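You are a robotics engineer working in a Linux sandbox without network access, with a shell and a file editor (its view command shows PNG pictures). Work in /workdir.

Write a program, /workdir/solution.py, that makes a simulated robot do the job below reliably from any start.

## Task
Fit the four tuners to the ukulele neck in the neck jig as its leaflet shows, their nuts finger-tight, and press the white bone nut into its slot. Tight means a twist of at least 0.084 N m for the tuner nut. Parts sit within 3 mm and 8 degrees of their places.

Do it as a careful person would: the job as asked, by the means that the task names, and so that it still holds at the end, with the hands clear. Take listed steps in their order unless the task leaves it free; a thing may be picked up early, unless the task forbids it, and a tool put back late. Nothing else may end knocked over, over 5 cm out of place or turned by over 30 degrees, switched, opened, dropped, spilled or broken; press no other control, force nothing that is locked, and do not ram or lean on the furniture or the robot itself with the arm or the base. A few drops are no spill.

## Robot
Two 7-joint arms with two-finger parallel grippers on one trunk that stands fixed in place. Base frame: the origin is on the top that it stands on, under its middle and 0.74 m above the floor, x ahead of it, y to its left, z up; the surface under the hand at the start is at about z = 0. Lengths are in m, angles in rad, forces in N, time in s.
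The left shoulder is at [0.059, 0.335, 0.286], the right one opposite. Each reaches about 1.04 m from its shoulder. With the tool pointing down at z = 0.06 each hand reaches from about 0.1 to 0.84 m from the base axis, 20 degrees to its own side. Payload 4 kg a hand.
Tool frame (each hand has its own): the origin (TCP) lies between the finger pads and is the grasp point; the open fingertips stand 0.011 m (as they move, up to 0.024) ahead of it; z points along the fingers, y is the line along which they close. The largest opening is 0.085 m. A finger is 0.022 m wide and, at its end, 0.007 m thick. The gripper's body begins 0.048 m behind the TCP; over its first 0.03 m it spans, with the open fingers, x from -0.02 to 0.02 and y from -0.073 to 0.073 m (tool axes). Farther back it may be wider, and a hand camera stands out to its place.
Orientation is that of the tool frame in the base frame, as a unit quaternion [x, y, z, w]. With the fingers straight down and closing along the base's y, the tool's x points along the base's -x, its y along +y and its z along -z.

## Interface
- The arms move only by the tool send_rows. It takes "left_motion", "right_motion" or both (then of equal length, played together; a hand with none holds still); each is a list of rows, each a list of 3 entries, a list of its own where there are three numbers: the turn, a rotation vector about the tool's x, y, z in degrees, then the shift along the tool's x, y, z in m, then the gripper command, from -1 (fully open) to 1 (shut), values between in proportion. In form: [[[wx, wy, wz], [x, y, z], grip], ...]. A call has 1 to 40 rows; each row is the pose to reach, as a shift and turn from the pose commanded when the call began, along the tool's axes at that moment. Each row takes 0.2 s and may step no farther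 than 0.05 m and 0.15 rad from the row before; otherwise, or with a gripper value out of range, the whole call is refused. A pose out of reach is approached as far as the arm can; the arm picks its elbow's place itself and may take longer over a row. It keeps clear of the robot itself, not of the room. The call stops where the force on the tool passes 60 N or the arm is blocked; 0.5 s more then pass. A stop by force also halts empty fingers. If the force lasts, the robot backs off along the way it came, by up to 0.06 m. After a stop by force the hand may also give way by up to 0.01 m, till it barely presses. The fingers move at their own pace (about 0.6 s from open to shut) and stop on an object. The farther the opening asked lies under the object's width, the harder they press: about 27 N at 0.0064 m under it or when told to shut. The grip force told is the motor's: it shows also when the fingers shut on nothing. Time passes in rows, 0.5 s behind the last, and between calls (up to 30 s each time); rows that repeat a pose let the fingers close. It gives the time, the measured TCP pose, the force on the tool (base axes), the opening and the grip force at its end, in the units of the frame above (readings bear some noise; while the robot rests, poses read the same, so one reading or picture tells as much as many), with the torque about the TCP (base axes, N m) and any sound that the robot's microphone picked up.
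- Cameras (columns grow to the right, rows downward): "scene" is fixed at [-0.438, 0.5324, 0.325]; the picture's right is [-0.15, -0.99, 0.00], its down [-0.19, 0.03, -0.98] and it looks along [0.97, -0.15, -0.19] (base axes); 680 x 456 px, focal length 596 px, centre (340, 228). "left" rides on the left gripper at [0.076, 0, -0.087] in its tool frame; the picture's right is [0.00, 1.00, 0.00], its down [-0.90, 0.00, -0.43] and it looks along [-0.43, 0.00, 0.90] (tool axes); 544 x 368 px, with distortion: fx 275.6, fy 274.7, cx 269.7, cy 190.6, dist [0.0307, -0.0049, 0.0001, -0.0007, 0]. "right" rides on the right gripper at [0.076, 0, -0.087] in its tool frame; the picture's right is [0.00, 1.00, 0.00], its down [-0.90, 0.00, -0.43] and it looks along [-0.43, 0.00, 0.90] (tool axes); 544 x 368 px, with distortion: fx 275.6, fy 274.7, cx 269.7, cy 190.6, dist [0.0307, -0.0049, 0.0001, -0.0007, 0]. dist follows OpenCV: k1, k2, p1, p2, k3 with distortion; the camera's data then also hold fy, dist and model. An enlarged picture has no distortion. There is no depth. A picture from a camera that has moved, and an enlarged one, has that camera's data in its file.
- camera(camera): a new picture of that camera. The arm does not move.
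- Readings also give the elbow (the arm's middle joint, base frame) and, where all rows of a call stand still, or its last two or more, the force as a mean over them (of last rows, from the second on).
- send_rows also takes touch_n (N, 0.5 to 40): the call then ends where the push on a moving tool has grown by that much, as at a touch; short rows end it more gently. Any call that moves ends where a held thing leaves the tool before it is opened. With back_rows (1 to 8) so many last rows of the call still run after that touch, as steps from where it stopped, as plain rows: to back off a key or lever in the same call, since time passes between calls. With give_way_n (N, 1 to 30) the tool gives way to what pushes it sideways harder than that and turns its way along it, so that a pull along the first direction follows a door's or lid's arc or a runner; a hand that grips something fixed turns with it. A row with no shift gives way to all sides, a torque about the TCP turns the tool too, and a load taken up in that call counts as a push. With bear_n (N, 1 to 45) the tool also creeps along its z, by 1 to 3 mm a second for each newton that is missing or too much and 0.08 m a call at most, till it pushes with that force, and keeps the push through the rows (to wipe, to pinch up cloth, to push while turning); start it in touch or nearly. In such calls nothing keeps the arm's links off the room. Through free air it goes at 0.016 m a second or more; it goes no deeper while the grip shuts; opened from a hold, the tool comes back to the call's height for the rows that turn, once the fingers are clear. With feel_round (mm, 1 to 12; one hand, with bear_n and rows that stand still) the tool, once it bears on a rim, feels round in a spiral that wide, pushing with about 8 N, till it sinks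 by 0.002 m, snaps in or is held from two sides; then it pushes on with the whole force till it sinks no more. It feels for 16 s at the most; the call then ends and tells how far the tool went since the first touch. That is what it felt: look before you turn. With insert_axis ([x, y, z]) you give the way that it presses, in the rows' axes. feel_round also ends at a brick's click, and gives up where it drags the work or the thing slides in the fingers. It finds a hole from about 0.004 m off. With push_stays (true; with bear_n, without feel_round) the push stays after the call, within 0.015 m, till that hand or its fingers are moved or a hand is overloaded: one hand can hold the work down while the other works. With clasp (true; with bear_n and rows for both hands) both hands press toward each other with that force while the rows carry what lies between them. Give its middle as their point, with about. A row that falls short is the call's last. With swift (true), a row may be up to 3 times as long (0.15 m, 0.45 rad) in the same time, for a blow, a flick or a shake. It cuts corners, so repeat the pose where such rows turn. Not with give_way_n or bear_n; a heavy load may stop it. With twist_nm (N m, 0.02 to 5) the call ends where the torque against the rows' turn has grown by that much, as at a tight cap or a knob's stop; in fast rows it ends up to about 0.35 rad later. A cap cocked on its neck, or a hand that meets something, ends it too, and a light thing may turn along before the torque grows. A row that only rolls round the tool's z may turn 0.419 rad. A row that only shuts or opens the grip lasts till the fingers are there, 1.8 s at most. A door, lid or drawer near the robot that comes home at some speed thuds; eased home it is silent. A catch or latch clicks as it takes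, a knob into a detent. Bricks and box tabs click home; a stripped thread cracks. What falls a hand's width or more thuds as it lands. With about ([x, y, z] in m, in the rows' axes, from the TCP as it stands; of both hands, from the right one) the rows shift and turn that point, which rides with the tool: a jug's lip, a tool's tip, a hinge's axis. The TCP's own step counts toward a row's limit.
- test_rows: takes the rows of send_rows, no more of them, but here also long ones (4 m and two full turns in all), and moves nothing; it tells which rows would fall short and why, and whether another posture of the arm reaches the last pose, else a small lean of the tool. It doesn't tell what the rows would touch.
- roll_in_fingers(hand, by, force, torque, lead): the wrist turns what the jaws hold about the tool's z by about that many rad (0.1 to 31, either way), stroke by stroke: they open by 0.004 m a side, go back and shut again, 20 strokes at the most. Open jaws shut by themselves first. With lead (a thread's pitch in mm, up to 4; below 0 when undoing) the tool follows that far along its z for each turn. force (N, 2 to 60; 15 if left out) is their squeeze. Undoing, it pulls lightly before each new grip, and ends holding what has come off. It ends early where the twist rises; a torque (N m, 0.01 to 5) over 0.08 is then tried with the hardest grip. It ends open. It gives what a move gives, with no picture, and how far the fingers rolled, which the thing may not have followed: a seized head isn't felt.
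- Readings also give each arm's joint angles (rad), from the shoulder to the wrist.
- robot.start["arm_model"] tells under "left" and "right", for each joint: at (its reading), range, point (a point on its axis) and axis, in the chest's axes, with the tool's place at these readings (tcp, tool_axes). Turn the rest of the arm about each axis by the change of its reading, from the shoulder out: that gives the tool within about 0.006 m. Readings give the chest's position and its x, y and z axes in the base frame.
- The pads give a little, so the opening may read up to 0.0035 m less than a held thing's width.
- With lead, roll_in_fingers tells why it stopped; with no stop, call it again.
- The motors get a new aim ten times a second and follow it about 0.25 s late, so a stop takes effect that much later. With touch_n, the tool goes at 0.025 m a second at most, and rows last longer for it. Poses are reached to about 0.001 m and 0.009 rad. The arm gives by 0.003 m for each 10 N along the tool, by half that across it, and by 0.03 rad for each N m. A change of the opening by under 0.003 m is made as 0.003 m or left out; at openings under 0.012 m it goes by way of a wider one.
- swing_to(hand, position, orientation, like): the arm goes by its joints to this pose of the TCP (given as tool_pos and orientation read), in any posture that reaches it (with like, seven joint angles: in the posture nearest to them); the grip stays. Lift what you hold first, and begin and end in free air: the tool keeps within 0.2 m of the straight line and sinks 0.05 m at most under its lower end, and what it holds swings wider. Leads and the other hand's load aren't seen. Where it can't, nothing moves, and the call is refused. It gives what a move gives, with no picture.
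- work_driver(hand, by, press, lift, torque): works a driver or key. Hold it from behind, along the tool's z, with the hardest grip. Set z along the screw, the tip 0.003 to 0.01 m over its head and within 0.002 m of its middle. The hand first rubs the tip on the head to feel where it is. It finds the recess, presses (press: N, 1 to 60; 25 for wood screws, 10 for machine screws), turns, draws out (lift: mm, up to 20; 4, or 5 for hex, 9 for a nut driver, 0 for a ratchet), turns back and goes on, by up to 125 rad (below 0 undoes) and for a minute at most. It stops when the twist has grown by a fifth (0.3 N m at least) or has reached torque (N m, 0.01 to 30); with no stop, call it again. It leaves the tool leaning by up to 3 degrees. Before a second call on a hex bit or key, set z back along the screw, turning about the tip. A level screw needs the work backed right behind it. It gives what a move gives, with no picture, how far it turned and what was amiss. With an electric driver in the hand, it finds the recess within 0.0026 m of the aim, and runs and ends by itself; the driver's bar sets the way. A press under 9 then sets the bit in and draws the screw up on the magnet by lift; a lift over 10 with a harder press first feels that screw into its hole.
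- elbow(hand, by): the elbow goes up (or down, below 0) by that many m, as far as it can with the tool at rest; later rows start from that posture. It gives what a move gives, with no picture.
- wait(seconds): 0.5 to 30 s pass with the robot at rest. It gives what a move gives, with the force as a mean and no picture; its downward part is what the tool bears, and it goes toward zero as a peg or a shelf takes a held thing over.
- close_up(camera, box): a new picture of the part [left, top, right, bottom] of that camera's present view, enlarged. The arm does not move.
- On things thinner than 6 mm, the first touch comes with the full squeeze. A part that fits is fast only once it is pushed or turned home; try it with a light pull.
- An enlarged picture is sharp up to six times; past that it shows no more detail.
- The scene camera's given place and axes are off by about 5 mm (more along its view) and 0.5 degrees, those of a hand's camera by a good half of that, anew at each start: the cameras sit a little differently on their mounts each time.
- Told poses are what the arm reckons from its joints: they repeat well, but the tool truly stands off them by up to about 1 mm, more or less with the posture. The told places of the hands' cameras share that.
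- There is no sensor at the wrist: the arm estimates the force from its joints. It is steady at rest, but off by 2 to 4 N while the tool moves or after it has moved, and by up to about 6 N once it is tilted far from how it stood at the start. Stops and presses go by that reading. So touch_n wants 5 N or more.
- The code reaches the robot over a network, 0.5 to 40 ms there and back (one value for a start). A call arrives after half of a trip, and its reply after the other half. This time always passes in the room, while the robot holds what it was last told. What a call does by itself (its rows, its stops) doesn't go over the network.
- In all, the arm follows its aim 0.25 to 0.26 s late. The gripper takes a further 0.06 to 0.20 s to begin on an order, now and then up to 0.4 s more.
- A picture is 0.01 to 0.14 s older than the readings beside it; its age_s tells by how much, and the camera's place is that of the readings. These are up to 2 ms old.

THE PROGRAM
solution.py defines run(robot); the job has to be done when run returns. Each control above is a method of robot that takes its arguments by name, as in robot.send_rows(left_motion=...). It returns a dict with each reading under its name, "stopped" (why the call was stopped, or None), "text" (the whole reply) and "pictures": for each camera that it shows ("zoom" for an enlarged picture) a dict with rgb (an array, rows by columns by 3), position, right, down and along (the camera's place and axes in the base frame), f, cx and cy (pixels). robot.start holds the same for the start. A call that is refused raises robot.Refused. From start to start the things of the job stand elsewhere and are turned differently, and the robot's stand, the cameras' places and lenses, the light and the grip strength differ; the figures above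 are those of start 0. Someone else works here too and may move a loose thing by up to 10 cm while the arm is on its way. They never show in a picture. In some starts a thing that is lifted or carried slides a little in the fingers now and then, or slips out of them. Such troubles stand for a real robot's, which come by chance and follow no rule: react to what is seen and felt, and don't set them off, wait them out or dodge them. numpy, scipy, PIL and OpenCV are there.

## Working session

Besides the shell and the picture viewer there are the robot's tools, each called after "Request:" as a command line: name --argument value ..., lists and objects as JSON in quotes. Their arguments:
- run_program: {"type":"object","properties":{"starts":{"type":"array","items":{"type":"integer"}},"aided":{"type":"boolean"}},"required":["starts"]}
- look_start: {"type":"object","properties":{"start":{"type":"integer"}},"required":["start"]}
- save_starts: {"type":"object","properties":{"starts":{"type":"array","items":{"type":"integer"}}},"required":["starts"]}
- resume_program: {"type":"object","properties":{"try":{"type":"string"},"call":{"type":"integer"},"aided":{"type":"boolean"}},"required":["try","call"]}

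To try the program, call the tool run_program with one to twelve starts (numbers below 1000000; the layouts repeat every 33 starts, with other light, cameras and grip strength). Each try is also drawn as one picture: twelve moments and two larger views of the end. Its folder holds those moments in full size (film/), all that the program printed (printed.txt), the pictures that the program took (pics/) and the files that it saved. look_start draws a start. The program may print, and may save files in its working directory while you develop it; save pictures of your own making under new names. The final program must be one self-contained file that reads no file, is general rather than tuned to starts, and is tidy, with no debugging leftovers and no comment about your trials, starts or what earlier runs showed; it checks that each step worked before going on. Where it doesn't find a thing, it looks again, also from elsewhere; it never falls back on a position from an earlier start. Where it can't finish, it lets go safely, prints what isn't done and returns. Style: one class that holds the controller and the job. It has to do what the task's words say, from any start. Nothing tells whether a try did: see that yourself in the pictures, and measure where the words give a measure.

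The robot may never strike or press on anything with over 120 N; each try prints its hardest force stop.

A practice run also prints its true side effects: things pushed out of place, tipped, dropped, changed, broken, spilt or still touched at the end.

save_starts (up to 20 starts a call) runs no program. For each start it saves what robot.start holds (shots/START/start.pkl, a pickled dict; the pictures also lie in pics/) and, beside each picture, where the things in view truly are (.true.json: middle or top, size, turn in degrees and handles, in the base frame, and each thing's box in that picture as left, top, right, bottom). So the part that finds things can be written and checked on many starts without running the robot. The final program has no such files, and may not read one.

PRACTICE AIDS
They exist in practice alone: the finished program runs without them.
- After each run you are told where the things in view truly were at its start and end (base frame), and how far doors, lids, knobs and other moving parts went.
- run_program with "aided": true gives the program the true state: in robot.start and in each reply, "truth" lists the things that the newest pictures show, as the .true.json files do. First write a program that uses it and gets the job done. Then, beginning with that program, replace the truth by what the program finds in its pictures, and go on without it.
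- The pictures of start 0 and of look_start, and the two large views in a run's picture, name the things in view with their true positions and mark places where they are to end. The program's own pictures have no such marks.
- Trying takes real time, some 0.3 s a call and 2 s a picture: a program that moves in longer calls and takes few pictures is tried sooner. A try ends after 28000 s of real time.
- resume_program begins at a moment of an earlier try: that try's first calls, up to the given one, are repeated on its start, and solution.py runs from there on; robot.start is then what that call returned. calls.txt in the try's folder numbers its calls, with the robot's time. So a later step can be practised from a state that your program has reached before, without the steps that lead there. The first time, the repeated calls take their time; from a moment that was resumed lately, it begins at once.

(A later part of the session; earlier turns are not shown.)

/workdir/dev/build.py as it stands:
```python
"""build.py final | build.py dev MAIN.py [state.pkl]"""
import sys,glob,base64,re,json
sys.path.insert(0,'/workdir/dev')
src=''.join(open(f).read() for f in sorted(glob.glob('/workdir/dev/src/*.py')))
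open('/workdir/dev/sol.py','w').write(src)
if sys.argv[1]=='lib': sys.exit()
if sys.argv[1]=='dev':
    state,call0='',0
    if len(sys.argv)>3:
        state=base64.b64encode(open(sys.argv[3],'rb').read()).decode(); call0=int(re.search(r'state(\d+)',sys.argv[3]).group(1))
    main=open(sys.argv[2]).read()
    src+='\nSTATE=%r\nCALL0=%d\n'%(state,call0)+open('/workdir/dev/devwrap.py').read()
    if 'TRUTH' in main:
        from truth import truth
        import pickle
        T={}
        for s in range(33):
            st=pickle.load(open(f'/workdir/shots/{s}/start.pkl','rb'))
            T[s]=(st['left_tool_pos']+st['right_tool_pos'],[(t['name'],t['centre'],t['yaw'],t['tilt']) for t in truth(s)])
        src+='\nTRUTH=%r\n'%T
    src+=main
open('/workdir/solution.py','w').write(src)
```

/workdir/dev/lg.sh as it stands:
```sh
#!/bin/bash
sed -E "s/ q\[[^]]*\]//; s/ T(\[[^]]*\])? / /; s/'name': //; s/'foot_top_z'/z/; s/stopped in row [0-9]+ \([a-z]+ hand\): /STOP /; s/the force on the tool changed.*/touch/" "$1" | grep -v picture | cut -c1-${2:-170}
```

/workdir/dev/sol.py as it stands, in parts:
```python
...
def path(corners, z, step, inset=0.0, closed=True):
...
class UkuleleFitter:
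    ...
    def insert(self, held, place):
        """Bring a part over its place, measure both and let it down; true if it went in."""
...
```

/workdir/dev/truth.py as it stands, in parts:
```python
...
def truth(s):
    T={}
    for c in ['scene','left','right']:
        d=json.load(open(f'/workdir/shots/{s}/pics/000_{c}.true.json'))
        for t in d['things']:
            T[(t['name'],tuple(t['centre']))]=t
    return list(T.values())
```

```bash
cd /workdir; grep -n "" runs/024_start53/log.txt | sed -n '/#6[5-9] /,/#8[0-9] /p' | cut -c1-330 | head -50
```

```text
94:#65 t138.9 swing l n0  p[0.4099, 0.564, 0.0915] F[0.6, -3.5, 2.6] T w0.0699 f0 q[-0.62, 0.56, -0.04, 1.9, 0.03, 0.69, 2.24] 
95:   truth {'name': 'ukulele tuner', 'centre': [0.409, 0.554, 0.021], 'yaw': 169.0, 'tilt': 0, 'foot_top_z': [0.0, 0.042]} rel tcp [ 9.9449 -0.0454 70.5135]
96:#66 picture v0066_pinpoint
97:pinpoint tuner True [0.4095 0.5642 0.     4.6077] [ 0.4114  0.566  -0.      4.5137]
98:grasp left tuner [0.4114 0.566  0.028 ] z axis [ 0.  0. -1.] offset [ 0.      0.     27.9809]
99:#67 t140.4 send_ l n1  p[0.4116, 0.566, 0.0871] F[-0.6, -2.1, 3.4] T w0.0308 f0 q[-0.64, 0.57, -0.07, 1.89, 0.05, 0.68, 2.31] 
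100:#68 t143.9 send_ l n15 {'touch_n': 7.0} p[0.4108, 0.5656, 0.028] F[2.0, -2.1, 1.9] T[0.28, 0.34, 0.22] w0.0308 f0 q[-0.64, 0.69, -0.06, 1.94, 0.07, 0.52, 2.29] 
101:#69 t144.9 send_ l n1  p[0.4113, 0.5659, 0.0282] F[2.0, -2.5, 1.6] T w0.0220 f27 q[-0.64, 0.69, -0.06, 1.93, 0.07, 0.52, 2.3] 
102:#70 t146.4 send_ l n5  p[0.4113, 0.566, 0.0923] F[0.5, -1.7, 1.0] T w0.0220 f27 q[-0.64, 0.56, -0.06, 1.89, 0.04, 0.69, 2.32] 
103:grasped True
104:#71 t148.8 swing l n0  p[0.4959, 0.5442, 0.0923] F[-0.2, -1.4, 1.2] T w0.0000 f22 q[-0.49, 0.66, -0.05, 1.66, 0.04, 0.82, 1.86] stopped (left hand): the held thing left the tool; the commanded pose is now the measured one
105:#72 t150.8 swing l n0  p[0.367, 0.4751, 0.1019] F[-0.7, -0.4, 1.0] T w0.0000 f21 q[-0.48, 0.4, -0.04, 2.15, 0.03, 0.59, 1.84] 
106:#73 t152.2 swing l n0  p[0.3944, 0.393, 0.1019] F[0.2, -1.1, 2.1] T w0.0000 f22 q[-0.2, 0.4, -0.01, 2.15, 0.01, 0.59, 1.85] 
107:#74 t155.5 swing l n0  p[0.6401, 0.4406, 0.0914] F[-0.4, -1.5, 4.5] T w0.0000 f21 q[-0.19, 0.86, 0.0, 1.23, -0.0, 1.05, 0.98] 
108:PUT BACK tuner [0.4959 0.5442 0.0923]
109:#75 t156.6 send_ l n1  p[0.6399, 0.441, 0.0917] F[-0.3, -1.4, 4.1] T w0.0300 f0 q[-0.19, 0.86, 0.0, 1.24, -0.0, 1.04, 0.97] 
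110:#76 t158.6 swing l n0  p[0.4958, 0.544, 0.0919] F[0.2, -2.2, 1.6] T w0.0300 f0 q[-0.47, 0.66, -0.02, 1.67, 0.02, 0.81, 1.22] 
111:#77 t160.2 send_ l n3  p[0.4961, 0.5446, 0.1706] F[-1.0, -1.9, 1.8] T w0.0851 f0 q[-0.48, 0.55, -0.03, 1.58, 0.02, 1.01, 1.22] 
112:   truth {'name': 'ukulele tuner', 'centre': [0.483, 0.537, 0.021], 'yaw': -176.0, 'tilt': 0, 'foot_top_z': [0.0, 0.042]} rel tcp [ -3.8605  14.891  149.5757]
113:#78 picture v0078_look_round
114:LOOKED ROUND [('nut', 0.92, [0.486, 0.608]), ('neck', 0.97, [0.688, 0.344]), ('nut', 0.96, [0.461, 0.342]), ('tuner', 0.88, [0.624, 0.241]), ('washer', 1.0, [0.516, 0.231]), ('washer', 1.0, [0.544, 0.26]), ('washer', 1.0, [0.573, 0.289]), ('nut', 0.96, [0.543, 0.191]), ('bone nut', 0.95, [0.553, 0.362]), ('nut', 0.95, [0.345
115:#79 t161.9 send_ l n1  p[0.4961, 0.5446, 0.1703] F[-1.0, -1.8, 1.5] T w0.0705 f0 q[-0.48, 0.55, -0.03, 1.58, 0.02, 1.01, 1.22] 
116:#80 t164.7 swing l n0  p[0.4822, 0.5486, 0.0916] F[2.1, -3.0, 1.2] T w0.0705 f0 q[-0.5, 0.65, -0.03, 1.7, 0.02, 0.79, 1.92] 
```

```bash
cd /workdir; sh dev/lg.sh runs/024_start64/log.txt 230 | sed -n '/^#5[2-9] /,/^#10[0-9] /p' | head -75; cat runs/024_start64/printed.txt | tail; ls runs/024_start64 | head -80 | tr '\n' ' '
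```

```text
#53 t120.2 send_ l n2  p[0.0172, -0.2125, 0.0873] F[1.0, 2.6, -0.1] w0.0311 f0 
#54 t123.7 send_ l n15 {'touch_n': 7.0} p[0.0174, -0.2125, 0.0292] F[0.7, 1.5, -0.2] w0.0311 f0 
#55 t124.9 send_ l n1  p[0.0175, -0.2124, 0.0293] F[0.7, 1.3, 0.4] w0.0220 f23 
#56 t126.4 send_ l n5  p[0.018, -0.2122, 0.0919] F[0.7, 0.4, 1.0] w0.0220 f23 
grasped True
#57 t137.5 swing l n0  p[0.2524, 0.0168, 0.0915] F[0.2, 0.4, 0.1] w0.0220 f23 
#58 t138.4 send_ l n2  p[0.2526, 0.0169, 0.057] F[0.3, 1.3, -0.7] w0.0220 f23 
   truth {'ukulele tuner', 'centre': [0.237, 0.017, 0.048], 'yaw': 90.0, 'tilt': 1, z: [0.027, 0.07]} rel tcp [-14.4311  -0.0501  10.7755]
held tuner 0.78 [-0.3464 -0.      0.0076  0.     -0.4576  0.    ]
mark 0.76 [-0.1573 -0.1284  0.0605 -0.596 ]
#60 t139.3 send_ l n1  p[0.2526, 0.0166, 0.048] F[-0.8, -0.2, 0.4] w0.0220 f23 
#61 t141.3 send_ l n6 {'touch_n': 7.0} p[0.253, 0.016, 0.0414] F[-0.1, 0.7, 1.1] w0.0220 f23 STOP touch
short tuner [ 0.1988 -0.4284  0.4016]
#62 t142.4 send_ l n1  p[0.253, 0.016, 0.0414] F[0.1, 0.4, 0.4] w0.0301 f0 
#63 t143.3 send_ l n2  p[0.253, 0.016, 0.0924] F[1.2, 1.3, 0.6] w0.0301 f0 
   truth {'ukulele tuner', 'centre': [0.238, 0.016, 0.033], 'yaw': 90.0, 'tilt': 0, z: [0.012, 0.054]} rel tcp [-8.0182 -0.0973 60.7376]
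shows [(0.75, np.float64(0.6)), (0.63, np.float64(5.4))]
#65 t144.3 swing l n0  p[0.2531, 0.0163, 0.0919] F[0.6, 0.7, 0.2] w0.0301 f0 
grasp left tuner [0.253  0.016  0.0414] z axis [-0.1178  0.0021 -0.993 ] offset [ 0.4056 -0.     29.3285]
#66 t145.0 send_ l n1  p[0.2532, 0.0159, 0.0874] F[-0.1, 0.0, 0.9] w0.0301 f0 
#67 t147.9 send_ l n12 {'touch_n': 7.0} p[0.2531, 0.0162, 0.041] F[1.2, -0.7, -0.4] w0.0301 f0 
#68 t148.9 send_ l n1  p[0.2531, 0.0163, 0.041] F[1.1, -0.5, -0.4] w0.0220 f23 
#69 t150.2 send_ l n4  p[0.2525, 0.0156, 0.092] F[-0.1, -0.1, 0.1] w0.0220 f23 
grasped True
PUT BACK tuner None
#70 t157.0 swing l n0  p[0.1335, -0.1453, 0.0898] F[0.4, 0.3, 0.2] w0.0000 f18 stopped (left hand): the held thing left the tool; the commanded pose is now the measured one
#71 t161.9 swing l n0  p[0.018, -0.2127, 0.092] F[1.5, 0.5, -0.6] w0.0000 f18 
#72 t163.0 send_ l n1  p[0.018, -0.2127, 0.092] F[1.4, 0.5, -0.7] w0.0301 f0 
#73 t164.7 swing l n0  p[0.134, -0.1449, 0.0921] F[1.1, -0.2, 0.4] w0.0301 f0 
#74 t165.8 send_ l n3  p[0.1333, -0.1456, 0.17] F[0.1, 0.4, 0.9] w0.0851 f0 
LOOKED ROUND [('tuner', 0.78, [0.08, -0.007]), ('nut', 0.97, [0.057, 0.101]), ('neck', 0.97, [0.402, 0.12]), ('nut', 0.93, [0.24, -0.158]), ('nut', 0.94, [0.274, -0.162]), ('washer', 1.0, [0.357, -0.208]), ('washer', 1.0, [0.342, 
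#76 t168.1 send_ l n1  p[0.1335, -0.1456, 0.1697] F[0.2, 0.4, 1.1] w0.0704 f0 
#77 t173.2 swing l n0  p[0.1445, -0.1396, 0.0918] F[0.2, -0.5, -0.1] w0.0704 f0 
   truth {'ukulele tuner', 'centre': [0.156, -0.135, 0.021], 'yaw': -70.0, 'tilt': 0, z: [0.0, 0.042]} rel tcp [-12.4053  -0.3638  70.7957]
pinpoint tuner True [ 0.1443 -0.1393  0.      0.4189] [ 0.1457 -0.1393 -0.      0.3617]
grasp left tuner [ 0.1457 -0.1393  0.028 ] z axis [ 0.  0. -1.] offset [ 0.      0.     27.9809]
#79 t174.8 send_ l n1  p[0.1454, -0.1392, 0.0868] F[-0.2, -0.5, -0.4] w0.0311 f0 
#80 t178.3 send_ l n15 {'touch_n': 7.0} p[0.1454, -0.139, 0.0278] F[0.0, 1.9, 0.9] w0.0311 f0 
#81 t179.4 send_ l n1  p[0.1454, -0.1391, 0.0279] F[0.0, 1.7, 1.2] w0.0220 f23 
#82 t181.0 send_ l n5  p[0.1458, -0.1392, 0.0928] F[0.6, 0.4, -0.1] w0.0220 f23 
grasped True
#83 t188.7 swing l n0  p[0.2498, 0.0168, 0.0921] F[0.6, 0.5, -0.1] w0.0220 f23 
#84 t189.6 send_ l n2  p[0.2495, 0.0167, 0.0557] F[1.2, -0.4, -0.7] w0.0220 f23 
   truth {'ukulele tuner', 'centre': [0.238, 0.016, 0.049], 'yaw': 91.0, 'tilt': 0, z: [0.028, 0.07]} rel tcp [-11.4866   0.7      6.723 ]
held tuner 0.61 [ 1.2812  0.      0.0116  0.      0.3028 -0.    ]
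mark 0.73 [-0.1888 -0.1224  0.0573 -0.8572]
#86 t190.5 send_ l n1  p[0.248, 0.0165, 0.0463] F[0.7, 1.1, -0.3] w0.0220 f23 
#87 t192.1 send_ l n5 {'touch_n': 7.0} p[0.2488, 0.0159, 0.0401] F[1.2, 1.0, 1.3] w0.0220 f23 STOP touch
short tuner [ 0.2797 -0.5445  0.4604]
#88 t193.5 send_ l n1  p[0.2488, 0.0159, 0.04] F[1.0, 1.0, 0.8] w0.0301 f0 
#89 t194.4 send_ l n2  p[0.249, 0.016, 0.0928] F[1.3, -0.8, -0.1] w0.0301 f0 
   truth {'ukulele tuner', 'centre': [0.238, 0.016, 0.033], 'yaw': 91.0, 'tilt': 0, z: [0.012, 0.054]} rel tcp [-11.1196  -0.1196  59.7778]
shows [(0.74, np.float64(0.9)), (0.91, np.float64(0.6))]
== state 90 before tuner (24, -20)
#91 t196.3 send_ l n1  p[0.2487, 0.0162, 0.092] F[0.6, -0.4, 0.1] w0.0700 f0 
#92 t199.6 swing l n0  p[0.0835, -0.0025, 0.0921] F[0.2, 0.0, 1.0] w0.0700 f0 
   truth {'ukulele tuner', 'centre': [0.081, 0.003, 0.021], 'yaw': -11.0, 'tilt': 0, z: [0.0, 0.042]} rel tcp [21.6322  2.1577 67.964 ]
pinpoint tuner True [ 0.0795 -0.0075  0.      1.2566] [ 0.0794 -0.0084  0.      1.3889]
grasp left tuner [ 0.0826 -0.003   0.0315] z axis [-0.133  -0.2261 -0.965 ] offset [ 2.0708  0.     32.0907]
#94 t201.7 send_ l n2  p[0.0826, -0.0022, 0.0867] F[1.4, 0.8, 1.0] w0.0311 f0 
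#95 t203.8 send_ l n14 {'touch_n': 7.0} p[0.0823, -0.003, 0.0619] F[0.7, 0.9, -0.2] w0.0311 f0 left hand out of reach, approached as far as the arm can: row 8 (row 8: the arm would meet the robot's body; short by 0.006 m and 0.0 r
#96 t204.6 send_ l n1  p[0.0824, -0.0025, 0.0921] F[-0.3, 0.9, -0.7] w0.0311 f0 
grasped False
#97 t206.6 send_ l n1  p[0.0822, -0.0025, 0.0915] F[-0.6, 1.3, -0.9] w0.0700 f0 
#98 t216.3 swing l n0  p[0.0821, -0.0028, 0.0918] F[0.1, 0.4, 0.1] w0.0700 f0 
   truth {'ukulele tuner', 'centre': [0.081, 0.003, 0.021], 'yaw': -11.0, 'tilt': 0, z: [0.0, 0.042]} rel tcp [-22.4179  -4.2438  67.2824]
pinpoint tuner True [ 0.0794 -0.0084  0.      1.3889] [ 0.0796 -0.008  -0.      1.3958]
grasp left tuner [ 0.0827 -0.0025  0.0315] z axis [-0.1314 -0.227  -0.965 ] offset [-2.0708  0.     32.0907]
#100 t218.2 send_ l n1  p[0.0829, -0.0022, 0.0872] F[1.2, -0.4, 0.5] w0.0311 f0 
Stopped: no tuner could be picked up.
Not done: tuner, tuner, neck, washer, washer, washer, washer, nut, nut, nut, nut, bone nut.
calls.txt film film.png log.txt pics printed.txt solution.py state0034.pkl state0049.pkl state0090.pkl state0230.pkl v0006_find_jig.pkl v0011_calibrate.pkl v0013_calibrate.pkl v0015_calibrate.pkl v0021_calibrate.pkl v0023_calibrate.pkl v0025_calibrate.pkl v0027_look_further.pkl v0028_look_further.pkl v0030_look_further.pkl v0031_look_further.pkl v0033_look_further.pkl v0034_look_further.pkl v0037_pinpoint.pkl v0044_insert.pkl v0049_shows.pkl v0052_pinpoint.pkl v0059_insert.pkl v0064_shows.pkl v0075_look_round.pkl v0078_pinpoint.pkl v0085_insert.pkl v0090_shows.pkl v0093_pinpoint.pkl v0099_pinpoint.pkl v0105_pinpoint.pkl v0111_pinpoint.pkl v0117_pinpoint.pkl v0123_pinpoint.pkl v0131_pinpoint.pkl v0145_pinpoint.pkl v0151_pinpoint.pkl v0157_pinpoint.pkl v0163_pinpoint.pkl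 v0168_look_further.pkl v0169_look_further.pkl v0171_look_further.pkl v0172_look_further.pkl v0174_look_further.pkl v0175_look_further.pkl v0178_pinpoint.pkl v0184_pinpoint.pkl v0190_pinpoint.pkl v0196_pinpoint.pkl v0202_pinpoint.pkl v0208_pinpoint.pkl v0224_pinpoint.pkl v0230_pinpoint.pkl 
```

```bash
cd /workdir; cat dev/m7.py dev/t10.py dev/t11.py dev/truth.py; python3 - <<'E'
import sys; sys.path.insert(0,'dev')
from truth import truth
import numpy as np
for s in range(33):
    out=[]
    for t in truth(s):
        c=np.array(t['centre']); dm=np.hypot(*c[:2]); df=min(np.hypot(c[0]-0.059,c[1]-y) for y in (0.335,-0.335))
        if dm<0.14 or df<0.16: out.append('%s(%.3f,%.3f,y%d) m%.3f f%.3f'%(t['name'].split()[-1],c[0],c[1],t['yaw'],dm,df))
    if out: print(s,*out,sep=' | ')
E
```

```text
def run(robot):
    d = make(robot); d.jig = np.array([0.3196, 0.0903, -0.0004, 1.5713]); h = 'left'
    d.park('right'); d.active = 'left'; d.fingers(h, 0.03)
    d.travel(h, np.array([0.24, -0.12, 0.092]), tool_down(-2.0))
    rng = np.random.default_rng(0); out = []
    foot = d.shoulder['right']
    for k in range(420):
        if k < 300:
            r, b = rng.uniform(0.075, 0.15), rng.uniform(0.3, 2.2); c = foot
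        else:
            r, b = rng.uniform(0.07, 0.14), rng.uniform(-1.9, 1.5); c = d.chest
        yaw = rng.uniform(-np.pi, np.pi); lean = rng.uniform(-0.4, 0.4); cant = rng.choice([0, 0.09, -0.09]); z = rng.choice([0.026, 0.092])
        p = np.array([*(c + r * heading(b))[:2], z]); a = tool_down(yaw, lean) @ turn([cant, 0, 0])
        if not -0.035 < d.clearance(p, a) < 0.04 and k % 4: continue
        start, tool = d.aim[h]
        o = robot.test_rows(left_motion=[[np.degrees(turn_of(tool.T @ a)).tolist(), (tool.T @ (p - start)).tolist(), d.grip[h]]])
        out.append((p, a, o['text'], d.joints_for(h, p, a)))
        if len(out) < 4: log({k: v for k, v in o.items() if k != 'pictures'})
    pickle.dump((out, d.joints('right')), open('tests.pkl', 'wb'))
import sys; sys.path.insert(0,'dev')
from util import *
out,q=pickle.load(open('/workdir/runs/023_start23/tests.pkl','rb'))
u=fresh(23); u.jig=np.array([0.3196, 0.0903, -0.0004, 1.5713])
rows=[]
for p,a,t,j in out:
    ok='no clear' not in t
    why='body' if 'body' in t else 'arm' if 'other arm' in t else 'joint' if 'joint' in t else 'ok'
    rows.append((ok,why,'foot' if gap(p,u.shoulder['right'])<0.16 else 'mast',u.clearance(p,a),p,a,j))
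for zone in ('foot','mast'):
    for lo in np.arange(-0.05,0.05,0.01):
        r=[x for x in rows if x[2]==zone and lo<=x[3]<lo+0.01]
        print(zone,round(lo,2),len(r),sum(x[0] for x in r),[x[1] for x in r if not x[0]][:9])
# fit: hand points vs. foot cylinder
import itertools
F=[x for x in rows if x[2]=='foot' and x[1]!='joint']; y=np.array([x[0] for x in F])
def model(v,x):
    p,a=x[4],x[5]
    B=np.array([[v[0],0,-0.1,v[1]],[0,0.04,-0.06,v[2]],[0,-0.04,-0.06,v[2]],[0,0,-0.16,v[3]],[0,0,-0.31,v[4]],[0,0,0,v[5]]])
    P=p+B[:,:3]@a.T
    return np.min(gap(P.T,u.shoulder['right'])-0.07-B[:,3])
def loss(v):
    m=np.array([model(v,x) for x in F]); return np.sum(np.logaddexp(0,-np.where(y,1,-1)*m/0.003))
r=optimize.minimize(loss,[0.08,0.035,0.025,0.045,0.045,0.02],method='Nelder-Mead',options=dict(maxfev=600)); print(r.x,r.fun)
m=np.array([model(r.x,x) for x in F]); print('wrong',sorted((round(a*1000),b) for a,b in zip(m,y) if (a>0)!=b))
import sys; sys.path.insert(0,'dev')
from util import *
N={'ukulele tuner':'tuner','tuner nut':'nut','white bone nut':'bone nut'}
for s in range(33):
    T=truth(s); u=fresh(s)
    jig=None
    try: jig=JIGS[s]
    except NameError: pass
    u.jig=np.array([0.3196, 0.0903, -0.0004, 1.5713]); u.jig_for={h:u.jig for h in HANDS}; u.active='left'
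    for t in T:
        if t['name'] in N and (min(gap(t['centre'],sh) for sh in u.shoulder.values())<0.15 or gap(t['centre'],(0,0))<0.125):
            name=N[t['name']]; yaw=np.radians(t['yaw']+{'tuner':90,'nut':30,'bone nut':0}[name])
            pose=np.r_[t['centre'][:2],0,yaw]
            if name=='tuner': pose[:3]-=0.0117*heading(yaw)
            th=SimpleNamespace(name=name,pose=pose,misses=[])
            w=u.easiest(list(u.grasps(th,u.seat(name,POSTS[0] if name!='bone nut' else SLOT))))
            print(s,name,pose[:2].round(3),w and (w.hand,round(w.cost,1),[round(float(u.clearance(*p)),3) for p in w.poses[::2]],w.poses[0][1][:,2].round(2)))
import json,pickle
def truth(s):
    T={}
    for c in ['scene','left','right']:
        d=json.load(open(f'/workdir/shots/{s}/pics/000_{c}.true.json'))
        for t in d['things']:
            T[(t['name'],tuple(t['centre']))]=t
    return list(T.values())
1 | tuner(0.214,-0.311,y-173) m0.378 f0.157 | tuner(0.049,-0.080,y64) m0.094 f0.255
2 | tuner(0.046,-0.120,y-10) m0.129 f0.215
4 | tuner(0.126,-0.191,y130) m0.229 f0.159
5 | tuner(0.065,0.120,y89) m0.136 f0.215 | nut(-0.051,-0.109,y-154) m0.120 f0.251
6 | tuner(0.052,-0.115,y119) m0.126 f0.220 | nut(0.132,-0.038,y57) m0.137 f0.306
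7 | nut(0.181,-0.254,y162) m0.312 f0.146
11 | tuner(0.124,-0.208,y148) m0.242 f0.143
12 | nut(0.040,-0.177,y-173) m0.181 f0.159 | nut(0.136,0.020,y-18) m0.137 f0.324
14 | tuner(0.005,0.104,y85) m0.104 f0.237 | nut(0.127,-0.024,y162) m0.129 f0.318
15 | tuner(0.134,-0.218,y-113) m0.256 f0.139
16 | nut(0.192,-0.268,y88) m0.330 f0.149
19 | tuner(0.018,-0.256,y108) m0.257 f0.089 | tuner(0.129,-0.021,y155) m0.131 f0.322 | nut(0.174,-0.231,y89) m0.289 f0.155
21 | tuner(0.127,-0.191,y-161) m0.229 f0.159
22 | nut(0.110,0.036,y119) m0.116 f0.303
24 | nut(0.148,0.222,y54) m0.267 f0.144
25 | tuner(0.175,-0.226,y-53) m0.286 f0.159
28 | tuner(0.100,-0.091,y-70) m0.135 f0.247 | tuner(0.118,-0.025,y-128) m0.121 f0.316 | nut(0.117,0.053,y-49) m0.128 f0.288
29 | tuner(0.027,-0.235,y78) m0.237 f0.105
32 | tuner(0.109,-0.054,y40) m0.122 f0.285 | tuner(0.186,-0.293,y-7) m0.347 f0.134
```

```bash
cd /workdir; grep -h "robot's body\|REFUSED" runs/024_start64/log.txt runs/024_start47/log.txt | sed -E 's/ F\[.*q\[/ q[/' | cut -c1-420 | awk '{k=substr($0,index($0," ")); if(!(k in s)){s[k]=1; print}}' | head -30
```

```text
#95 t203.8 send_ l n14 {'touch_n': 7.0} p[0.0823, -0.003, 0.0619] q[1.2, 0.47, -0.17, 2.4, -0.9, 0.14, -1.84] left hand out of reach, approached as far as the arm can: row 8 (row 8: the arm would meet the robot's body; short by 0.006 m and 0.0 rad)
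#101 t220.4 send_ l n14 {'touch_n': 7.0} p[0.0828, -0.0023, 0.0611] q[1.14, 0.48, -0.24, 2.41, -0.82, 0.09, 1.22] left hand out of reach, approached as far as the arm can: row 8 (row 8: the arm would meet the robot's body; short by 0.006 m and 0.0 rad)
#107 t229.2 send_ l n14 {'touch_n': 7.0} p[0.0827, -0.0036, 0.0602] q[1.26, 0.47, -0.13, 2.35, -0.46, 0.21, 0.83] left hand out of reach, approached as far as the arm can: row 8 (row 8: the arm would meet the robot's body; short by 0.006 m and 0.0 rad)
#113 t248.3 send_ l n14 {'touch_n': 7.0} p[0.0826, -0.0039, 0.0617] q[1.08, 0.5, -0.37, 2.34, 0.14, 0.2, -2.93] left hand out of reach, approached as far as the arm can: row 8 (row 8: the arm would meet the robot's body; short by 0.006 m and 0.0 rad)
#119 t258.7 send_ l n15 {'touch_n': 7.0} p[0.082, -0.0062, 0.0616] q[1.14, 0.51, -0.33, 2.28, 0.12, 0.3, -2.93] left hand out of reach, approached as far as the arm can: row 8 (row 8: the arm would meet the robot's body; short by 0.005 m and 0.0 rad)
#125 t269.1 send_ l n14 {'touch_n': 7.0} p[0.0833, -0.0025, 0.0603] q[1.15, 0.48, -0.23, 2.41, -0.86, 0.1, -1.88] left hand out of reach, approached as far as the arm can: row 8 (row 8: the arm would meet the robot's body; short by 0.005 m and 0.0 rad)
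#132 t279.1 send_ l n1  p[0.0815, -0.0087, 0.0923] q[1.42, 0.44, -0.0, 2.14, -0.16, 0.59, -2.69] left hand out of reach, approached as far as the arm can: row 1 (row 1: the arm would meet the robot's body; short by 0.005 m and 0.0 rad)
#133 t281.4 send_ l n16 {'touch_n': 7.0} p[0.0818, -0.0083, 0.0623] q[1.41, 0.52, -0.01, 2.17, -0.18, 0.49, -2.66] left hand out of reach, approached as far as the arm can: row 9 (row 9: the arm would meet the robot's body; short by 0.005 m and 0.0 rad)
#136 swing_to REFUSED it found no way there; nothing moved
#147 t303.6 send_ l n14 {'touch_n': 7.0} p[0.0827, -0.0025, 0.0608] q[1.09, 0.49, -0.31, 2.4, -0.41, 0.08, 0.82] left hand out of reach, approached as far as the arm can: row 8 (row 8: the arm would meet the robot's body; short by 0.006 m and 0.0 rad)
#153 t311.7 send_ l n15 {'touch_n': 7.0} p[0.0825, -0.0057, 0.0617] q[1.34, 0.48, -0.06, 2.28, -0.33, 0.32, 0.68] left hand out of reach, approached as far as the arm can: row 8 (row 8: the arm would meet the robot's body; short by 0.005 m and 0.0 rad)
#159 t320.0 send_ l n16 {'touch_n': 7.0} p[0.0815, -0.0083, 0.063] q[1.4, 0.52, -0.04, 2.16, -0.15, 0.5, 0.46] left hand out of reach, approached as far as the arm can: row 8 (row 8: the arm would meet the robot's body; short by 0.004 m and 0.0 rad)
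#164 t325.9 send_ l n1  p[0.0821, -0.0073, 0.0906] q[1.36, 0.42, -0.06, 2.2, -0.17, 0.51, 0.49] left hand out of reach, approached as far as the arm can: row 1 (row 1: the arm would meet the robot's body; short by 0.004 m and 0.0 rad)
#165 t328.2 send_ l n16 {'touch_n': 7.0} p[0.0821, -0.0074, 0.062] q[1.34, 0.5, -0.08, 2.22, -0.18, 0.4, 0.5] left hand out of reach, approached as far as the arm can: row 9 (row 9: the arm would meet the robot's body; short by 0.006 m and 0.0 rad)
#180 t365.8 send_ l n14 {'touch_n': 7.0} p[0.0823, -0.0025, 0.0618] q[1.18, 0.47, -0.2, 2.41, -0.89, 0.11, -1.85] left hand out of reach, approached as far as the arm can: row 8 (row 8: the arm would meet the robot's body; short by 0.006 m and 0.0 rad)
#186 t382.4 send_ l n14 {'touch_n': 7.0} p[0.0828, -0.002, 0.0618] q[1.15, 0.47, -0.23, 2.41, -0.8, 0.1, 1.2] left hand out of reach, approached as far as the arm can: row 8 (row 8: the arm would meet the robot's body; short by 0.006 m and 0.0 rad)
#192 t390.6 send_ l n14 {'touch_n': 7.0} p[0.0829, -0.0039, 0.0613] q[1.27, 0.47, -0.11, 2.35, -0.47, 0.22, 0.83] left hand out of reach, approached as far as the arm can: row 8 (row 8: the arm would meet the robot's body; short by 0.006 m and 0.0 rad)
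#198 t408.6 send_ l n14 {'touch_n': 7.0} p[0.0827, -0.0044, 0.0616] q[1.08, 0.5, -0.36, 2.34, 0.12, 0.19, -2.9] left hand out of reach, approached as far as the arm can: row 8 (row 8: the arm would meet the robot's body; short by 0.006 m and 0.0 rad)
#204 t418.1 send_ l n15 {'touch_n': 7.0} p[0.0824, -0.0058, 0.0618] q[1.13, 0.5, -0.33, 2.28, 0.13, 0.3, -2.92] left hand out of reach, approached as far as the arm can: row 8 (row 8: the arm would meet the robot's body; short by 0.005 m and 0.0 rad)
#210 t428.1 send_ l n14 {'touch_n': 7.0} p[0.0833, -0.0028, 0.0605] q[1.16, 0.48, -0.21, 2.41, -0.87, 0.12, -1.87] left hand out of reach, approached as far as the arm can: row 8 (row 8: the arm would meet the robot's body; short by 0.005 m and 0.0 rad)
#226 t445.3 send_ l n15 {'touch_n': 7.0} p[0.0819, -0.0073, 0.0617] q[1.19, 0.52, -0.28, 2.22, 0.1, 0.4, -2.92] left hand out of reach, approached as far as the arm can: row 8 (row 8: the arm would meet the robot's body; short by 0.005 m and 0.0 rad)
#334 t557.5 send_ l n24  p[-0.0753, 0.0312, 0.0928] q[2.18, 0.5, 0.04, 2.05, 0.22, 0.78, 0.62] left hand out of reach, approached as far as the arm can: row 2 (row 2: the arm would meet the robot's body; short by 0.012 m and 0.105 rad)
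#336 t558.3 send_ l n30  p[-0.0753, 0.0312, 0.0926] q[2.18, 0.5, 0.04, 2.05, 0.22, 0.78, 0.62] left hand out of reach, approached as far as the arm can: row 1 (row 1: the arm would meet the robot's body; short by 0.01 m and 0.087 rad)
#337 t566.0 send_ l n40 {'touch_n': 7.0} p[-0.0541, 0.037, 0.0908] q[2.91, 1.58, 2.04, 2.13, -1.11, 1.81, 2.26] left hand out of reach, approached as far as the arm can: row 13 (row 13: the arm would meet the robot's body; short by 0.004 m and 0.0 rad)
#338 send_rows REFUSED row 1 steps farther than a row can; nothing moved
```

```bash
cd /workdir; grep -h "^known" runs/024_start64/log.txt | head -3 | tail -1 | cut -c1-700; python3 dev/util.py 2 0.7 runs/024_start64/v0093_pinpoint.pkl runs/024_start64/v0075_look_round.pkl runs/024_start64/v003[34]_look_further.pkl
```

```text
known [('tuner', 0.78, [0.08, -0.007]), ('nut', 0.97, [0.057, 0.101]), ('neck', 0.97, [0.402, 0.12]), ('tuner', 0.94, [0.249, -0.096]), ('nut', 0.97, [0.24, -0.158]), ('nut', 0.95, [0.274, -0.16]), ('washer', 1.0, [0.357, -0.208]), ('washer', 1.0, [0.342, -0.167]), ('washer', 1.0, [0.35, -0.13]), ('washer', 1.0, [0.35, -0.089]), ('nut', 0.97, [0.297, -0.118]), ('tuner', 0.83, [0.018, -0.216]), ('tuner', 0.89, [0.484, -0.259])]
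```

View /workdir/dev/m.png

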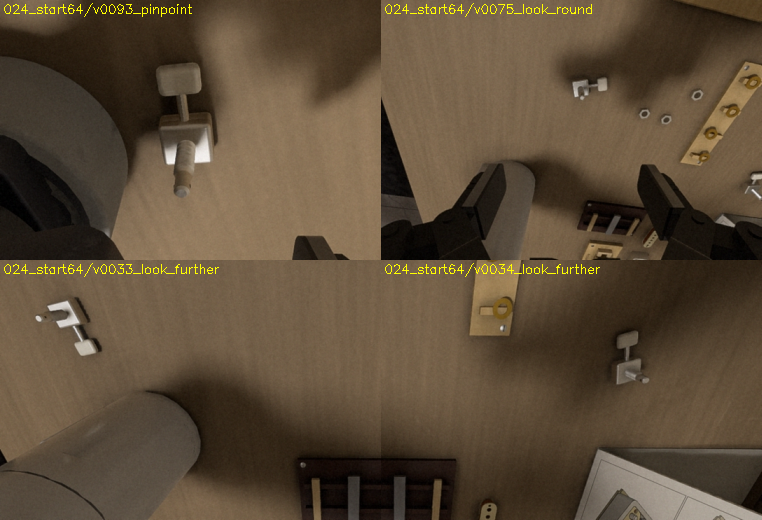

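```bash
cd /workdir; for f in runs/*/log.txt; do grep -H "left the tool" $f | grep -vE "w0.01[123][0-9] f0" | sed -E 's/ F\[[^]]*\]//; s/ T(\[[^]]*\])? / /; s/ q\[[^]]*\]//; s/runs.//; s/.log.txt//' | cut -c1-150; done; echo; sh dev/lg.sh runs/024_start53/log.txt 260 | sed -n '/^#33[0-9] /,/^#358 /p' | cut -c1-260 | head -60
```

```text
010_start0:#111 t225.6 send_ l n5  p[0.8081, 0.4667, 0.0925] w0.0127 f3 stopped in row 5 (left hand): the held thing left the tool; the commanded pose
010_start5:#33 t76.1 send_ l n5  p[0.158, -0.136, 0.0858] w0.0000 f30 stopped in row 5 (left hand): the held thing left the tool; the commanded pose i
012_start5:#49 t98.7 send_ l n5  p[0.1841, -0.2495, 0.0819] w0.0000 f29 stopped in row 5 (left hand): the held thing left the tool; the commanded pose
014_start0:#199 t316.8 send_ l n3  p[0.6139, 0.4429, 0.0837] w0.0000 f22 stopped in row 3 (left hand): the held thing left the tool; the commanded pos
014_start23:#138 t245.2 send_ l n3  p[0.3198, 0.0971, 0.0855] w0.0000 f20 stopped in row 3 (left hand): the held thing left the tool; the commanded po
014_start5:#44 t111.7 swing l n0  p[0.181, -0.0624, 0.0918] w0.0000 f29 stopped (left hand): the held thing left the tool; the commanded pose is now t
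014_start5:#59 t136.8 swing l n0  p[0.1922, -0.2131, 0.0927] w0.0000 f28 stopped (left hand): the held thing left the tool; the commanded pose is now 
014_start5:#95 t229.8 swing r n0  p[0.1411, 0.0375, 0.092] w0.0000 f26 stopped (right hand): the held thing left the tool; the commanded pose is now t
016_start23:#141 t245.4 send_ l n2  p[0.3952, -0.1765, 0.0395] w0.0000 f20 stopped in row 2 (left hand): the held thing left the tool; the commanded p
018_start23:#133 t258.8 send_ r n1  p[0.381, -0.0301, 0.0359] w0.0000 f19 stopped in row 1 (right hand): the held thing left the tool; the commanded p
018_start23:#167 t318.7 send_ r n1  p[0.3943, -0.1744, 0.0338] w0.0000 f0 stopped in row 1 (right hand): the held thing left the tool; the commanded p
019_start23:#398 t608.9 send_ r n1  p[0.297, -0.0385, 0.0316] w0.0105 f0 stopped in row 1 (right hand): the held thing left the tool; the commanded po
020_start23:#358 t582.2 send_ r n1  p[0.2942, -0.0369, 0.0316] w0.0000 f3 stopped in row 1 (right hand): the held thing left the tool; the commanded p
024_start37:#264 t491.0 send_ r n1  p[0.3984, -0.053, 0.0351] w0.0000 f8 stopped in row 1 (right hand): the held thing left the tool; the commanded po
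024_start53:#71 t148.8 swing l n0  p[0.4959, 0.5442, 0.0923] w0.0000 f22 stopped (left hand): the held thing left the tool; the commanded pose is now 
024_start53:#336 t548.8 swing l n0  p[0.4579, 0.3157, 0.0942] w0.0000 f21 stopped (left hand): the held thing left the tool; the commanded pose is now
024_start64:#70 t157.0 swing l n0  p[0.1335, -0.1453, 0.0898] w0.0000 f18 stopped (left hand): the held thing left the tool; the commanded pose is now

#330 t539.3 swing l n0  p[0.3446, 0.2862, 0.0925] F[2.0, -2.9, 2.7] w0.0699 f0 
   truth {'tuner nut', 'centre': [0.346, 0.288, 0.003], 'yaw': -37.0, 'tilt': 0, z: [0.0, 0.006]} rel tcp [ 1.0492 -1.7951 89.5049]
pinpoint nut True [0.3449 0.2866 0.     0.    ] [0.3457 0.2876 0.     0.916 ]
grasp left nut [0.3457 0.2876 0.0252] z axis [ 0.  0. -1.] offset [ 0.      0.     25.1978]
#332 t540.5 send_ l n2  p[0.3461, 0.2879, 0.0866] F[1.7, -3.2, 3.5] w0.0217 f0 
#333 t544.2 send_ l n16 {'touch_n': 7.0} p[0.3449, 0.2872, 0.0249] F[0.5, -1.0, 1.9] w0.0217 f0 
#334 t545.3 send_ l n1  p[0.3458, 0.2877, 0.0249] F[0.1, -1.1, 2.2] w0.0131 f27 
#335 t546.8 send_ l n5  p[0.3461, 0.2878, 0.0918] F[-0.6, -3.1, 1.8] w0.0131 f27 
grasped True
#336 t548.8 swing l n0  p[0.4579, 0.3157, 0.0942] F[-0.1, -2.3, 2.2] w0.0000 f21 stopped (left hand): the held thing left the tool; the commanded pose is now the measured one
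#337 t550.0 swing l n0  p[0.3991, 0.3159, 0.1024] F[-0.3, -3.1, 1.6] w0.0000 f22 
#338 t551.3 swing l n0  p[0.3938, 0.3938, 0.1021] F[-0.7, -1.5, 2.5] w0.0000 f22 
#339 t554.3 swing l n0  p[0.6386, 0.4407, 0.0911] F[0.5, -1.2, 2.6] w0.0000 f22 
PUT BACK nut [0.4579 0.3157 0.0942]
#340 t555.2 send_ l n1  p[0.6387, 0.4406, 0.092] F[0.4, -1.8, 2.3] w0.0207 f0 
#341 t557.8 swing l n0  p[0.4577, 0.3155, 0.0921] F[0.1, -2.4, 0.6] w0.0207 f0 
#342 t558.9 send_ l n3  p[0.4574, 0.3158, 0.1701] F[0.2, -2.8, 1.8] w0.0847 f0 
   truth {'tuner nut', 'centre': [0.449, 0.312, 0.007], 'yaw': -90.0, 'tilt': 90, z: [-0.003, 0.016]} rel tcp [ -9.928    2.1071 163.0448]
LOOKED ROUND [('nut', 0.94, [0.544, 0.191]), ('bone nut', 0.95, [0.553, 0.362])]
#344 t560.8 send_ l n1  p[0.4578, 0.3157, 0.1697] F[-0.2, -3.1, 1.9] w0.0699 f0 
#345 t567.7 swing l n0  p[0.5445, 0.1907, 0.0918] F[0.0, -1.9, 3.5] w0.0699 f0 
   truth {'tuner nut', 'centre': [0.543, 0.191, 0.003], 'yaw': -79.0, 'tilt': 0, z: [0.0, 0.006]} rel tcp [ 1.0967 -0.9972 88.8008]
pinpoint nut True [0.5443 0.1909 0.     0.    ] [0.5434 0.1905 0.     0.1979]
grasp left nut [0.5434 0.1905 0.0252] z axis [ 0.  0. -1.] offset [ 0.      0.     25.1978]
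#347 t568.9 send_ l n2  p[0.5431, 0.1908, 0.0866] F[0.4, -1.6, 2.6] w0.0217 f0 
#348 t572.6 send_ l n16 {'touch_n': 7.0} p[0.5435, 0.1904, 0.0255] F[-0.1, -1.7, 2.6] w0.0217 f0 
#349 t573.5 send_ l n1  p[0.5435, 0.1904, 0.0254] F[0.0, -1.7, 2.7] w0.0127 f27 
#350 t575.0 send_ l n5  p[0.5439, 0.1901, 0.0927] F[-1.1, -0.6, 1.8] w0.0127 f27 
grasped True
#351 t583.0 swing l n0  p[0.6387, 0.4411, 0.0917] F[-0.1, -2.1, 1.5] w0.0127 f27 
#352 t583.7 send_ l n1  p[0.6395, 0.4413, 0.1054] F[0.5, -2.4, 1.0] w0.0127 f27 
   truth {'ukulele tuner', 'centre': [0.648, 0.433, 0.033], 'yaw': -135.0, 'tilt': 0, z: [0.012, 0.054]} rel tcp [ 6.7425  9.9161 72.3817]
   truth {'brass tuner washer', 'centre': [0.639, 0.441, 0.037], 'yaw': -90.0, 'tilt': 0, z: [0.036, 0.038]} rel tcp [-0.5613  0.3351 68.3994]
   truth {'tuner nut', 'centre': [0.64, 0.442, 0.083], 'yaw': 161.0, 'tilt': 0, z: [0.08, 0.086]} rel tcp [ 0.6203 -0.5469 22.4013]
held nut 0.69 [ 0.1156  0.1112 -0.      0.     -0.      0.    ]
mark 0.5 [ 0.0769  0.1729 -0.0044  0.    ]
#354 t585.1 send_ l n3  p[0.6389, 0.4413, 0.0829] F[-0.9, -2.7, 2.2] w0.0127 f27 
#355 t587.2 send_ l n8 {'touch_n': 7.0} p[0.6394, 0.4412, 0.0702] F[-1.2, -3.2, 7.0] w0.0127 f27 
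short nut [ 0.2113 -0.1613 -0.1137]
#356 t588.7 send_ l n1  p[0.6393, 0.4412, 0.0702] F[0.2, -2.9, 1.8] w0.0213 f0 
#357 t589.4 send_ l n1  p[0.6391, 0.4414, 0.0888] F[0.3, -2.5, -0.2] w0.0213 f0 
== state 357 before nut (24, 20)
#358 t590.2 send_ l n1  p[0.6391, 0.4413, 0.0923] F[0.8, -3.3, 0.3] w0.0213 f0 
```

```bash
cd /workdir; sed -n '/^== state 278/,$p' runs/024_start47/log.txt | sed -E 's/ F\[[^]]*\]//; s/ T(\[[^]]*\])? / /' | grep -v "picture\|truth" | cut -c1-190 | head -70
```

```text
== state 278 before nut (24, 20)
#279 t519.3 send_ l n1  p[0.24, 0.1137, 0.0925] w0.0705 f0 q[0.86, 0.34, -0.01, 2.34, 0.0, 0.46, 0.0] 
#280 t520.8 swing l n0  p[0.2001, 0.1611, 0.1504] w0.0705 f0 q[0.84, 0.05, -0.03, 2.42, -0.0, 0.67, 0.0] 
#281 t524.5 swing l n0  p[-0.0444, 0.1366, 0.1498] w0.0705 f0 q[2.02, 0.06, -0.04, 2.41, 0.0, 0.67, 1.0] 
#282 swing_to REFUSED it found no way there; nothing moved
#283 t525.4 swing l n0  p[-0.0442, 0.1365, 0.1498] w0.0705 f0 q[2.02, 0.06, -0.04, 2.41, 0.0, 0.67, 1.0] 
#284 t526.1 swing l n0  p[-0.0442, 0.1365, 0.1498] w0.0705 f0 q[2.02, 0.06, -0.04, 2.41, 0.0, 0.67, 1.0] 
#285 swing_to REFUSED it found no way there; nothing moved
#286 t526.9 swing l n0  p[-0.0442, 0.1365, 0.1498] w0.0705 f0 q[2.02, 0.06, -0.04, 2.41, 0.0, 0.67, 1.0] 
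#287 t527.6 swing l n0  p[-0.0442, 0.1365, 0.1498] w0.0705 f0 q[2.02, 0.06, -0.04, 2.41, 0.0, 0.67, 1.0] 
#288 swing_to REFUSED it found no way there; nothing moved
#289 t528.5 send_ l n1  p[-0.0442, 0.1365, 0.1498] w0.0705 f0 q[2.02, 0.06, -0.04, 2.41, 0.0, 0.67, 1.0] 
#290 t529.3 swing l n0  p[-0.0442, 0.1365, 0.1498] w0.0705 f0 q[2.02, 0.06, -0.04, 2.41, 0.0, 0.67, 1.0] 
#291 t530.1 swing l n0  p[-0.0625, 0.1468, 0.1498] w0.0709 f0 q[2.06, 0.07, -0.09, 2.41, 0.01, 0.67, 0.99] 
#292 swing_to REFUSED it found no way there; nothing moved
#293 swing_to REFUSED it found no way there; nothing moved
#294 swing_to REFUSED it found no way there; nothing moved
#295 t531.2 send_ l n1  p[-0.0622, 0.147, 0.1498] w0.0705 f0 q[2.06, 0.06, -0.09, 2.41, 0.0, 0.67, 1.0] 
#296 swing_to REFUSED it found no way there; nothing moved
#297 t532.1 swing l n0  p[-0.0622, 0.147, 0.1497] w0.0705 f0 q[2.06, 0.06, -0.09, 2.41, 0.0, 0.67, 1.0] 
#298 t532.9 swing l n0  p[-0.0542, 0.1416, 0.1497] w0.0705 f0 q[2.04, 0.06, -0.07, 2.41, 0.0, 0.67, 1.0] 
#299 swing_to REFUSED it found no way there; nothing moved
#300 swing_to REFUSED it found no way there; nothing moved
#301 t534.0 send_ l n1  p[-0.0544, 0.1417, 0.1497] w0.0705 f0 q[2.04, 0.06, -0.07, 2.41, 0.0, 0.67, 1.0] 
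#302 swing_to REFUSED it found no way there; nothing moved
#303 swing_to REFUSED it found no way there; nothing moved
#304 swing_to REFUSED it found no way there; nothing moved
#305 t535.2 send_ l n1  p[-0.0544, 0.1417, 0.1497] w0.0705 f0 q[2.04, 0.06, -0.07, 2.41, 0.0, 0.67, 1.0] 
#306 swing_to REFUSED it found no way there; nothing moved
#307 swing_to REFUSED it found no way there; nothing moved
#308 swing_to REFUSED it found no way there; nothing moved
#309 t536.6 send_ l n1  p[-0.0544, 0.1417, 0.1497] w0.0705 f0 q[2.04, 0.06, -0.07, 2.41, 0.0, 0.67, 1.0] 
#310 t539.2 swing l n0  p[-0.0854, 0.0316, 0.0921] w0.0705 f0 q[2.18, 0.39, -0.06, 2.3, 0.64, 0.44, 1.36] 
pinpoint nut True [-0.0821  0.0263  0.      0.    ] [-0.0822  0.028   0.      0.0904]
#312 t540.2 send_ l n1  p[-0.0854, 0.0316, 0.0921] w0.0705 f0 q[2.18, 0.39, -0.06, 2.3, 0.64, 0.44, 1.36] 
#313 swing_to REFUSED it found no way there; nothing moved
#314 t542.8 swing l n0  p[-0.1541, 0.0659, 0.102] w0.0709 f0 q[2.2, 0.4, -0.06, 2.15, 0.04, 0.59, 0.77] 
#315 swing_to REFUSED it found no way there; nothing moved
#316 t543.6 swing l n0  p[-0.1573, 0.0683, 0.102] w0.0705 f0 q[2.21, 0.41, -0.07, 2.15, 0.04, 0.59, 0.77] 
#317 swing_to REFUSED it found no way there; nothing moved
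#318 t544.5 send_ l n1  p[-0.1571, 0.0683, 0.1019] w0.0705 f0 q[2.21, 0.41, -0.07, 2.15, 0.04, 0.59, 0.77] 
#319 swing_to REFUSED it found no way there; nothing moved
#320 t545.4 swing l n0  p[-0.1605, 0.0719, 0.1019] w0.0705 f0 q[2.22, 0.4, -0.06, 2.15, 0.04, 0.59, 0.73] 
#321 swing_to REFUSED it found no way there; nothing moved
#322 t546.3 swing l n0  p[-0.1643, 0.0743, 0.102] w0.0705 f0 q[2.24, 0.4, -0.06, 2.15, 0.04, 0.59, 0.7] 
#323 swing_to REFUSED it found no way there; nothing moved
#324 t547.3 send_ l n1  p[-0.1641, 0.0743, 0.1019] w0.0705 f0 q[2.24, 0.4, -0.06, 2.15, 0.04, 0.59, 0.7] 
#325 t548.8 swing l n0  p[-0.0879, 0.0276, 0.0918] w0.0705 f0 q[2.22, 0.51, 0.03, 2.04, 0.26, 0.77, 0.66] 
pinpoint nut True [-0.0822  0.028   0.      0.0904] [-0.0821  0.0279  0.      0.0887]
grasp left nut [-0.0881  0.0273  0.0272] z axis [ 0.2464  0.0219 -0.9689] offset [ 0.9278  0.     27.8312]
#327 t550.4 send_ l n1  p[-0.0882, 0.027, 0.0871] w0.0224 f0 q[2.22, 0.52, 0.03, 2.04, 0.26, 0.76, 0.65] 
#328 t553.9 send_ l n15 {'touch_n': 7.0} p[-0.0879, 0.0273, 0.0269] w0.0224 f0 q[2.23, 0.67, 0.04, 2.08, 0.3, 0.58, 0.59] 
#329 t554.9 send_ l n1  p[-0.088, 0.0272, 0.027] w0.0127 f34 q[2.23, 0.67, 0.04, 2.08, 0.3, 0.58, 0.59] 
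#330 t556.4 send_ l n5  p[-0.088, 0.0274, 0.0921] w0.0127 f34 q[2.22, 0.51, 0.02, 2.04, 0.26, 0.77, 0.66] 
grasped True
#331 swing_to REFUSED it found no way there; nothing moved
#332 swing_to REFUSED it found no way there; nothing moved
#333 swing_to REFUSED it found no way there; nothing moved
#334 t557.5 send_ l n24  p[-0.0753, 0.0312, 0.0928] w0.0127 f33 q[2.18, 0.5, 0.04, 2.05, 0.22, 0.78, 0.62] left hand out of reach, approached as far as the arm can: row 2 (row 2: the arm wou
held nut 0.0 [0. 0. 0. 0. 0. 0.]
mark 0.0 [0. 0. 0. 0.]
#336 t558.3 send_ l n30  p[-0.0753, 0.0312, 0.0926] w0.0127 f34 q[2.18, 0.5, 0.04, 2.05, 0.22, 0.78, 0.62] left hand out of reach, approached as far as the arm can: row 1 (row 1: the arm wou
#337 t566.0 send_ l n40 {'touch_n': 7.0} p[-0.0541, 0.037, 0.0908] w0.0127 f34 q[2.91, 1.58, 2.04, 2.13, -1.11, 1.81, 2.26] left hand out of reach, approached as far as the arm can: row 13 (
#338 send_rows REFUSED row 1 steps farther than a row can; nothing moved
== state 338 end
PUT BACK nut None
#339 swing_to REFUSED it found no way there; nothing moved
#340 swing_to REFUSED it found no way there; nothing moved
#341 swing_to REFUSED it found no way there; nothing moved
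#342 t570.5 send_ l n19 {'touch_n': 5} p[-0.0879, 0.0278, 0.0268] w0.0127 f34 q[2.98, 1.66, 1.86, 2.08, -1.28, 1.75, 2.08] 
```

```bash
cd /workdir; ls runs/024_start47/film | head -20; python3 - <<'E'
import cv2,glob
fs=sorted(glob.glob('/workdir/runs/024_start47/film/*'))
im=cv2.imread(fs[-1]); print(im.shape, fs[-1])
a=cv2.imread(fs[0]); b=cv2.imread('/workdir/shots/14/pics/000_scene.png')
cv2.imwrite('/workdir/dev/m.png', cv2.hconcat([cv2.resize(a,(680,456)),b]))
E
```

```text
00_0s.png
01_28s.png
02_61s.png
03_90s.png
04_118s.png
05_148s.png
06_181s.png
07_247s.png
08_307s.png
09_379s.png
10_478s.png
11_586s.png
(400, 640, 3) /workdir/runs/024_start47/film/11_586s.png
```

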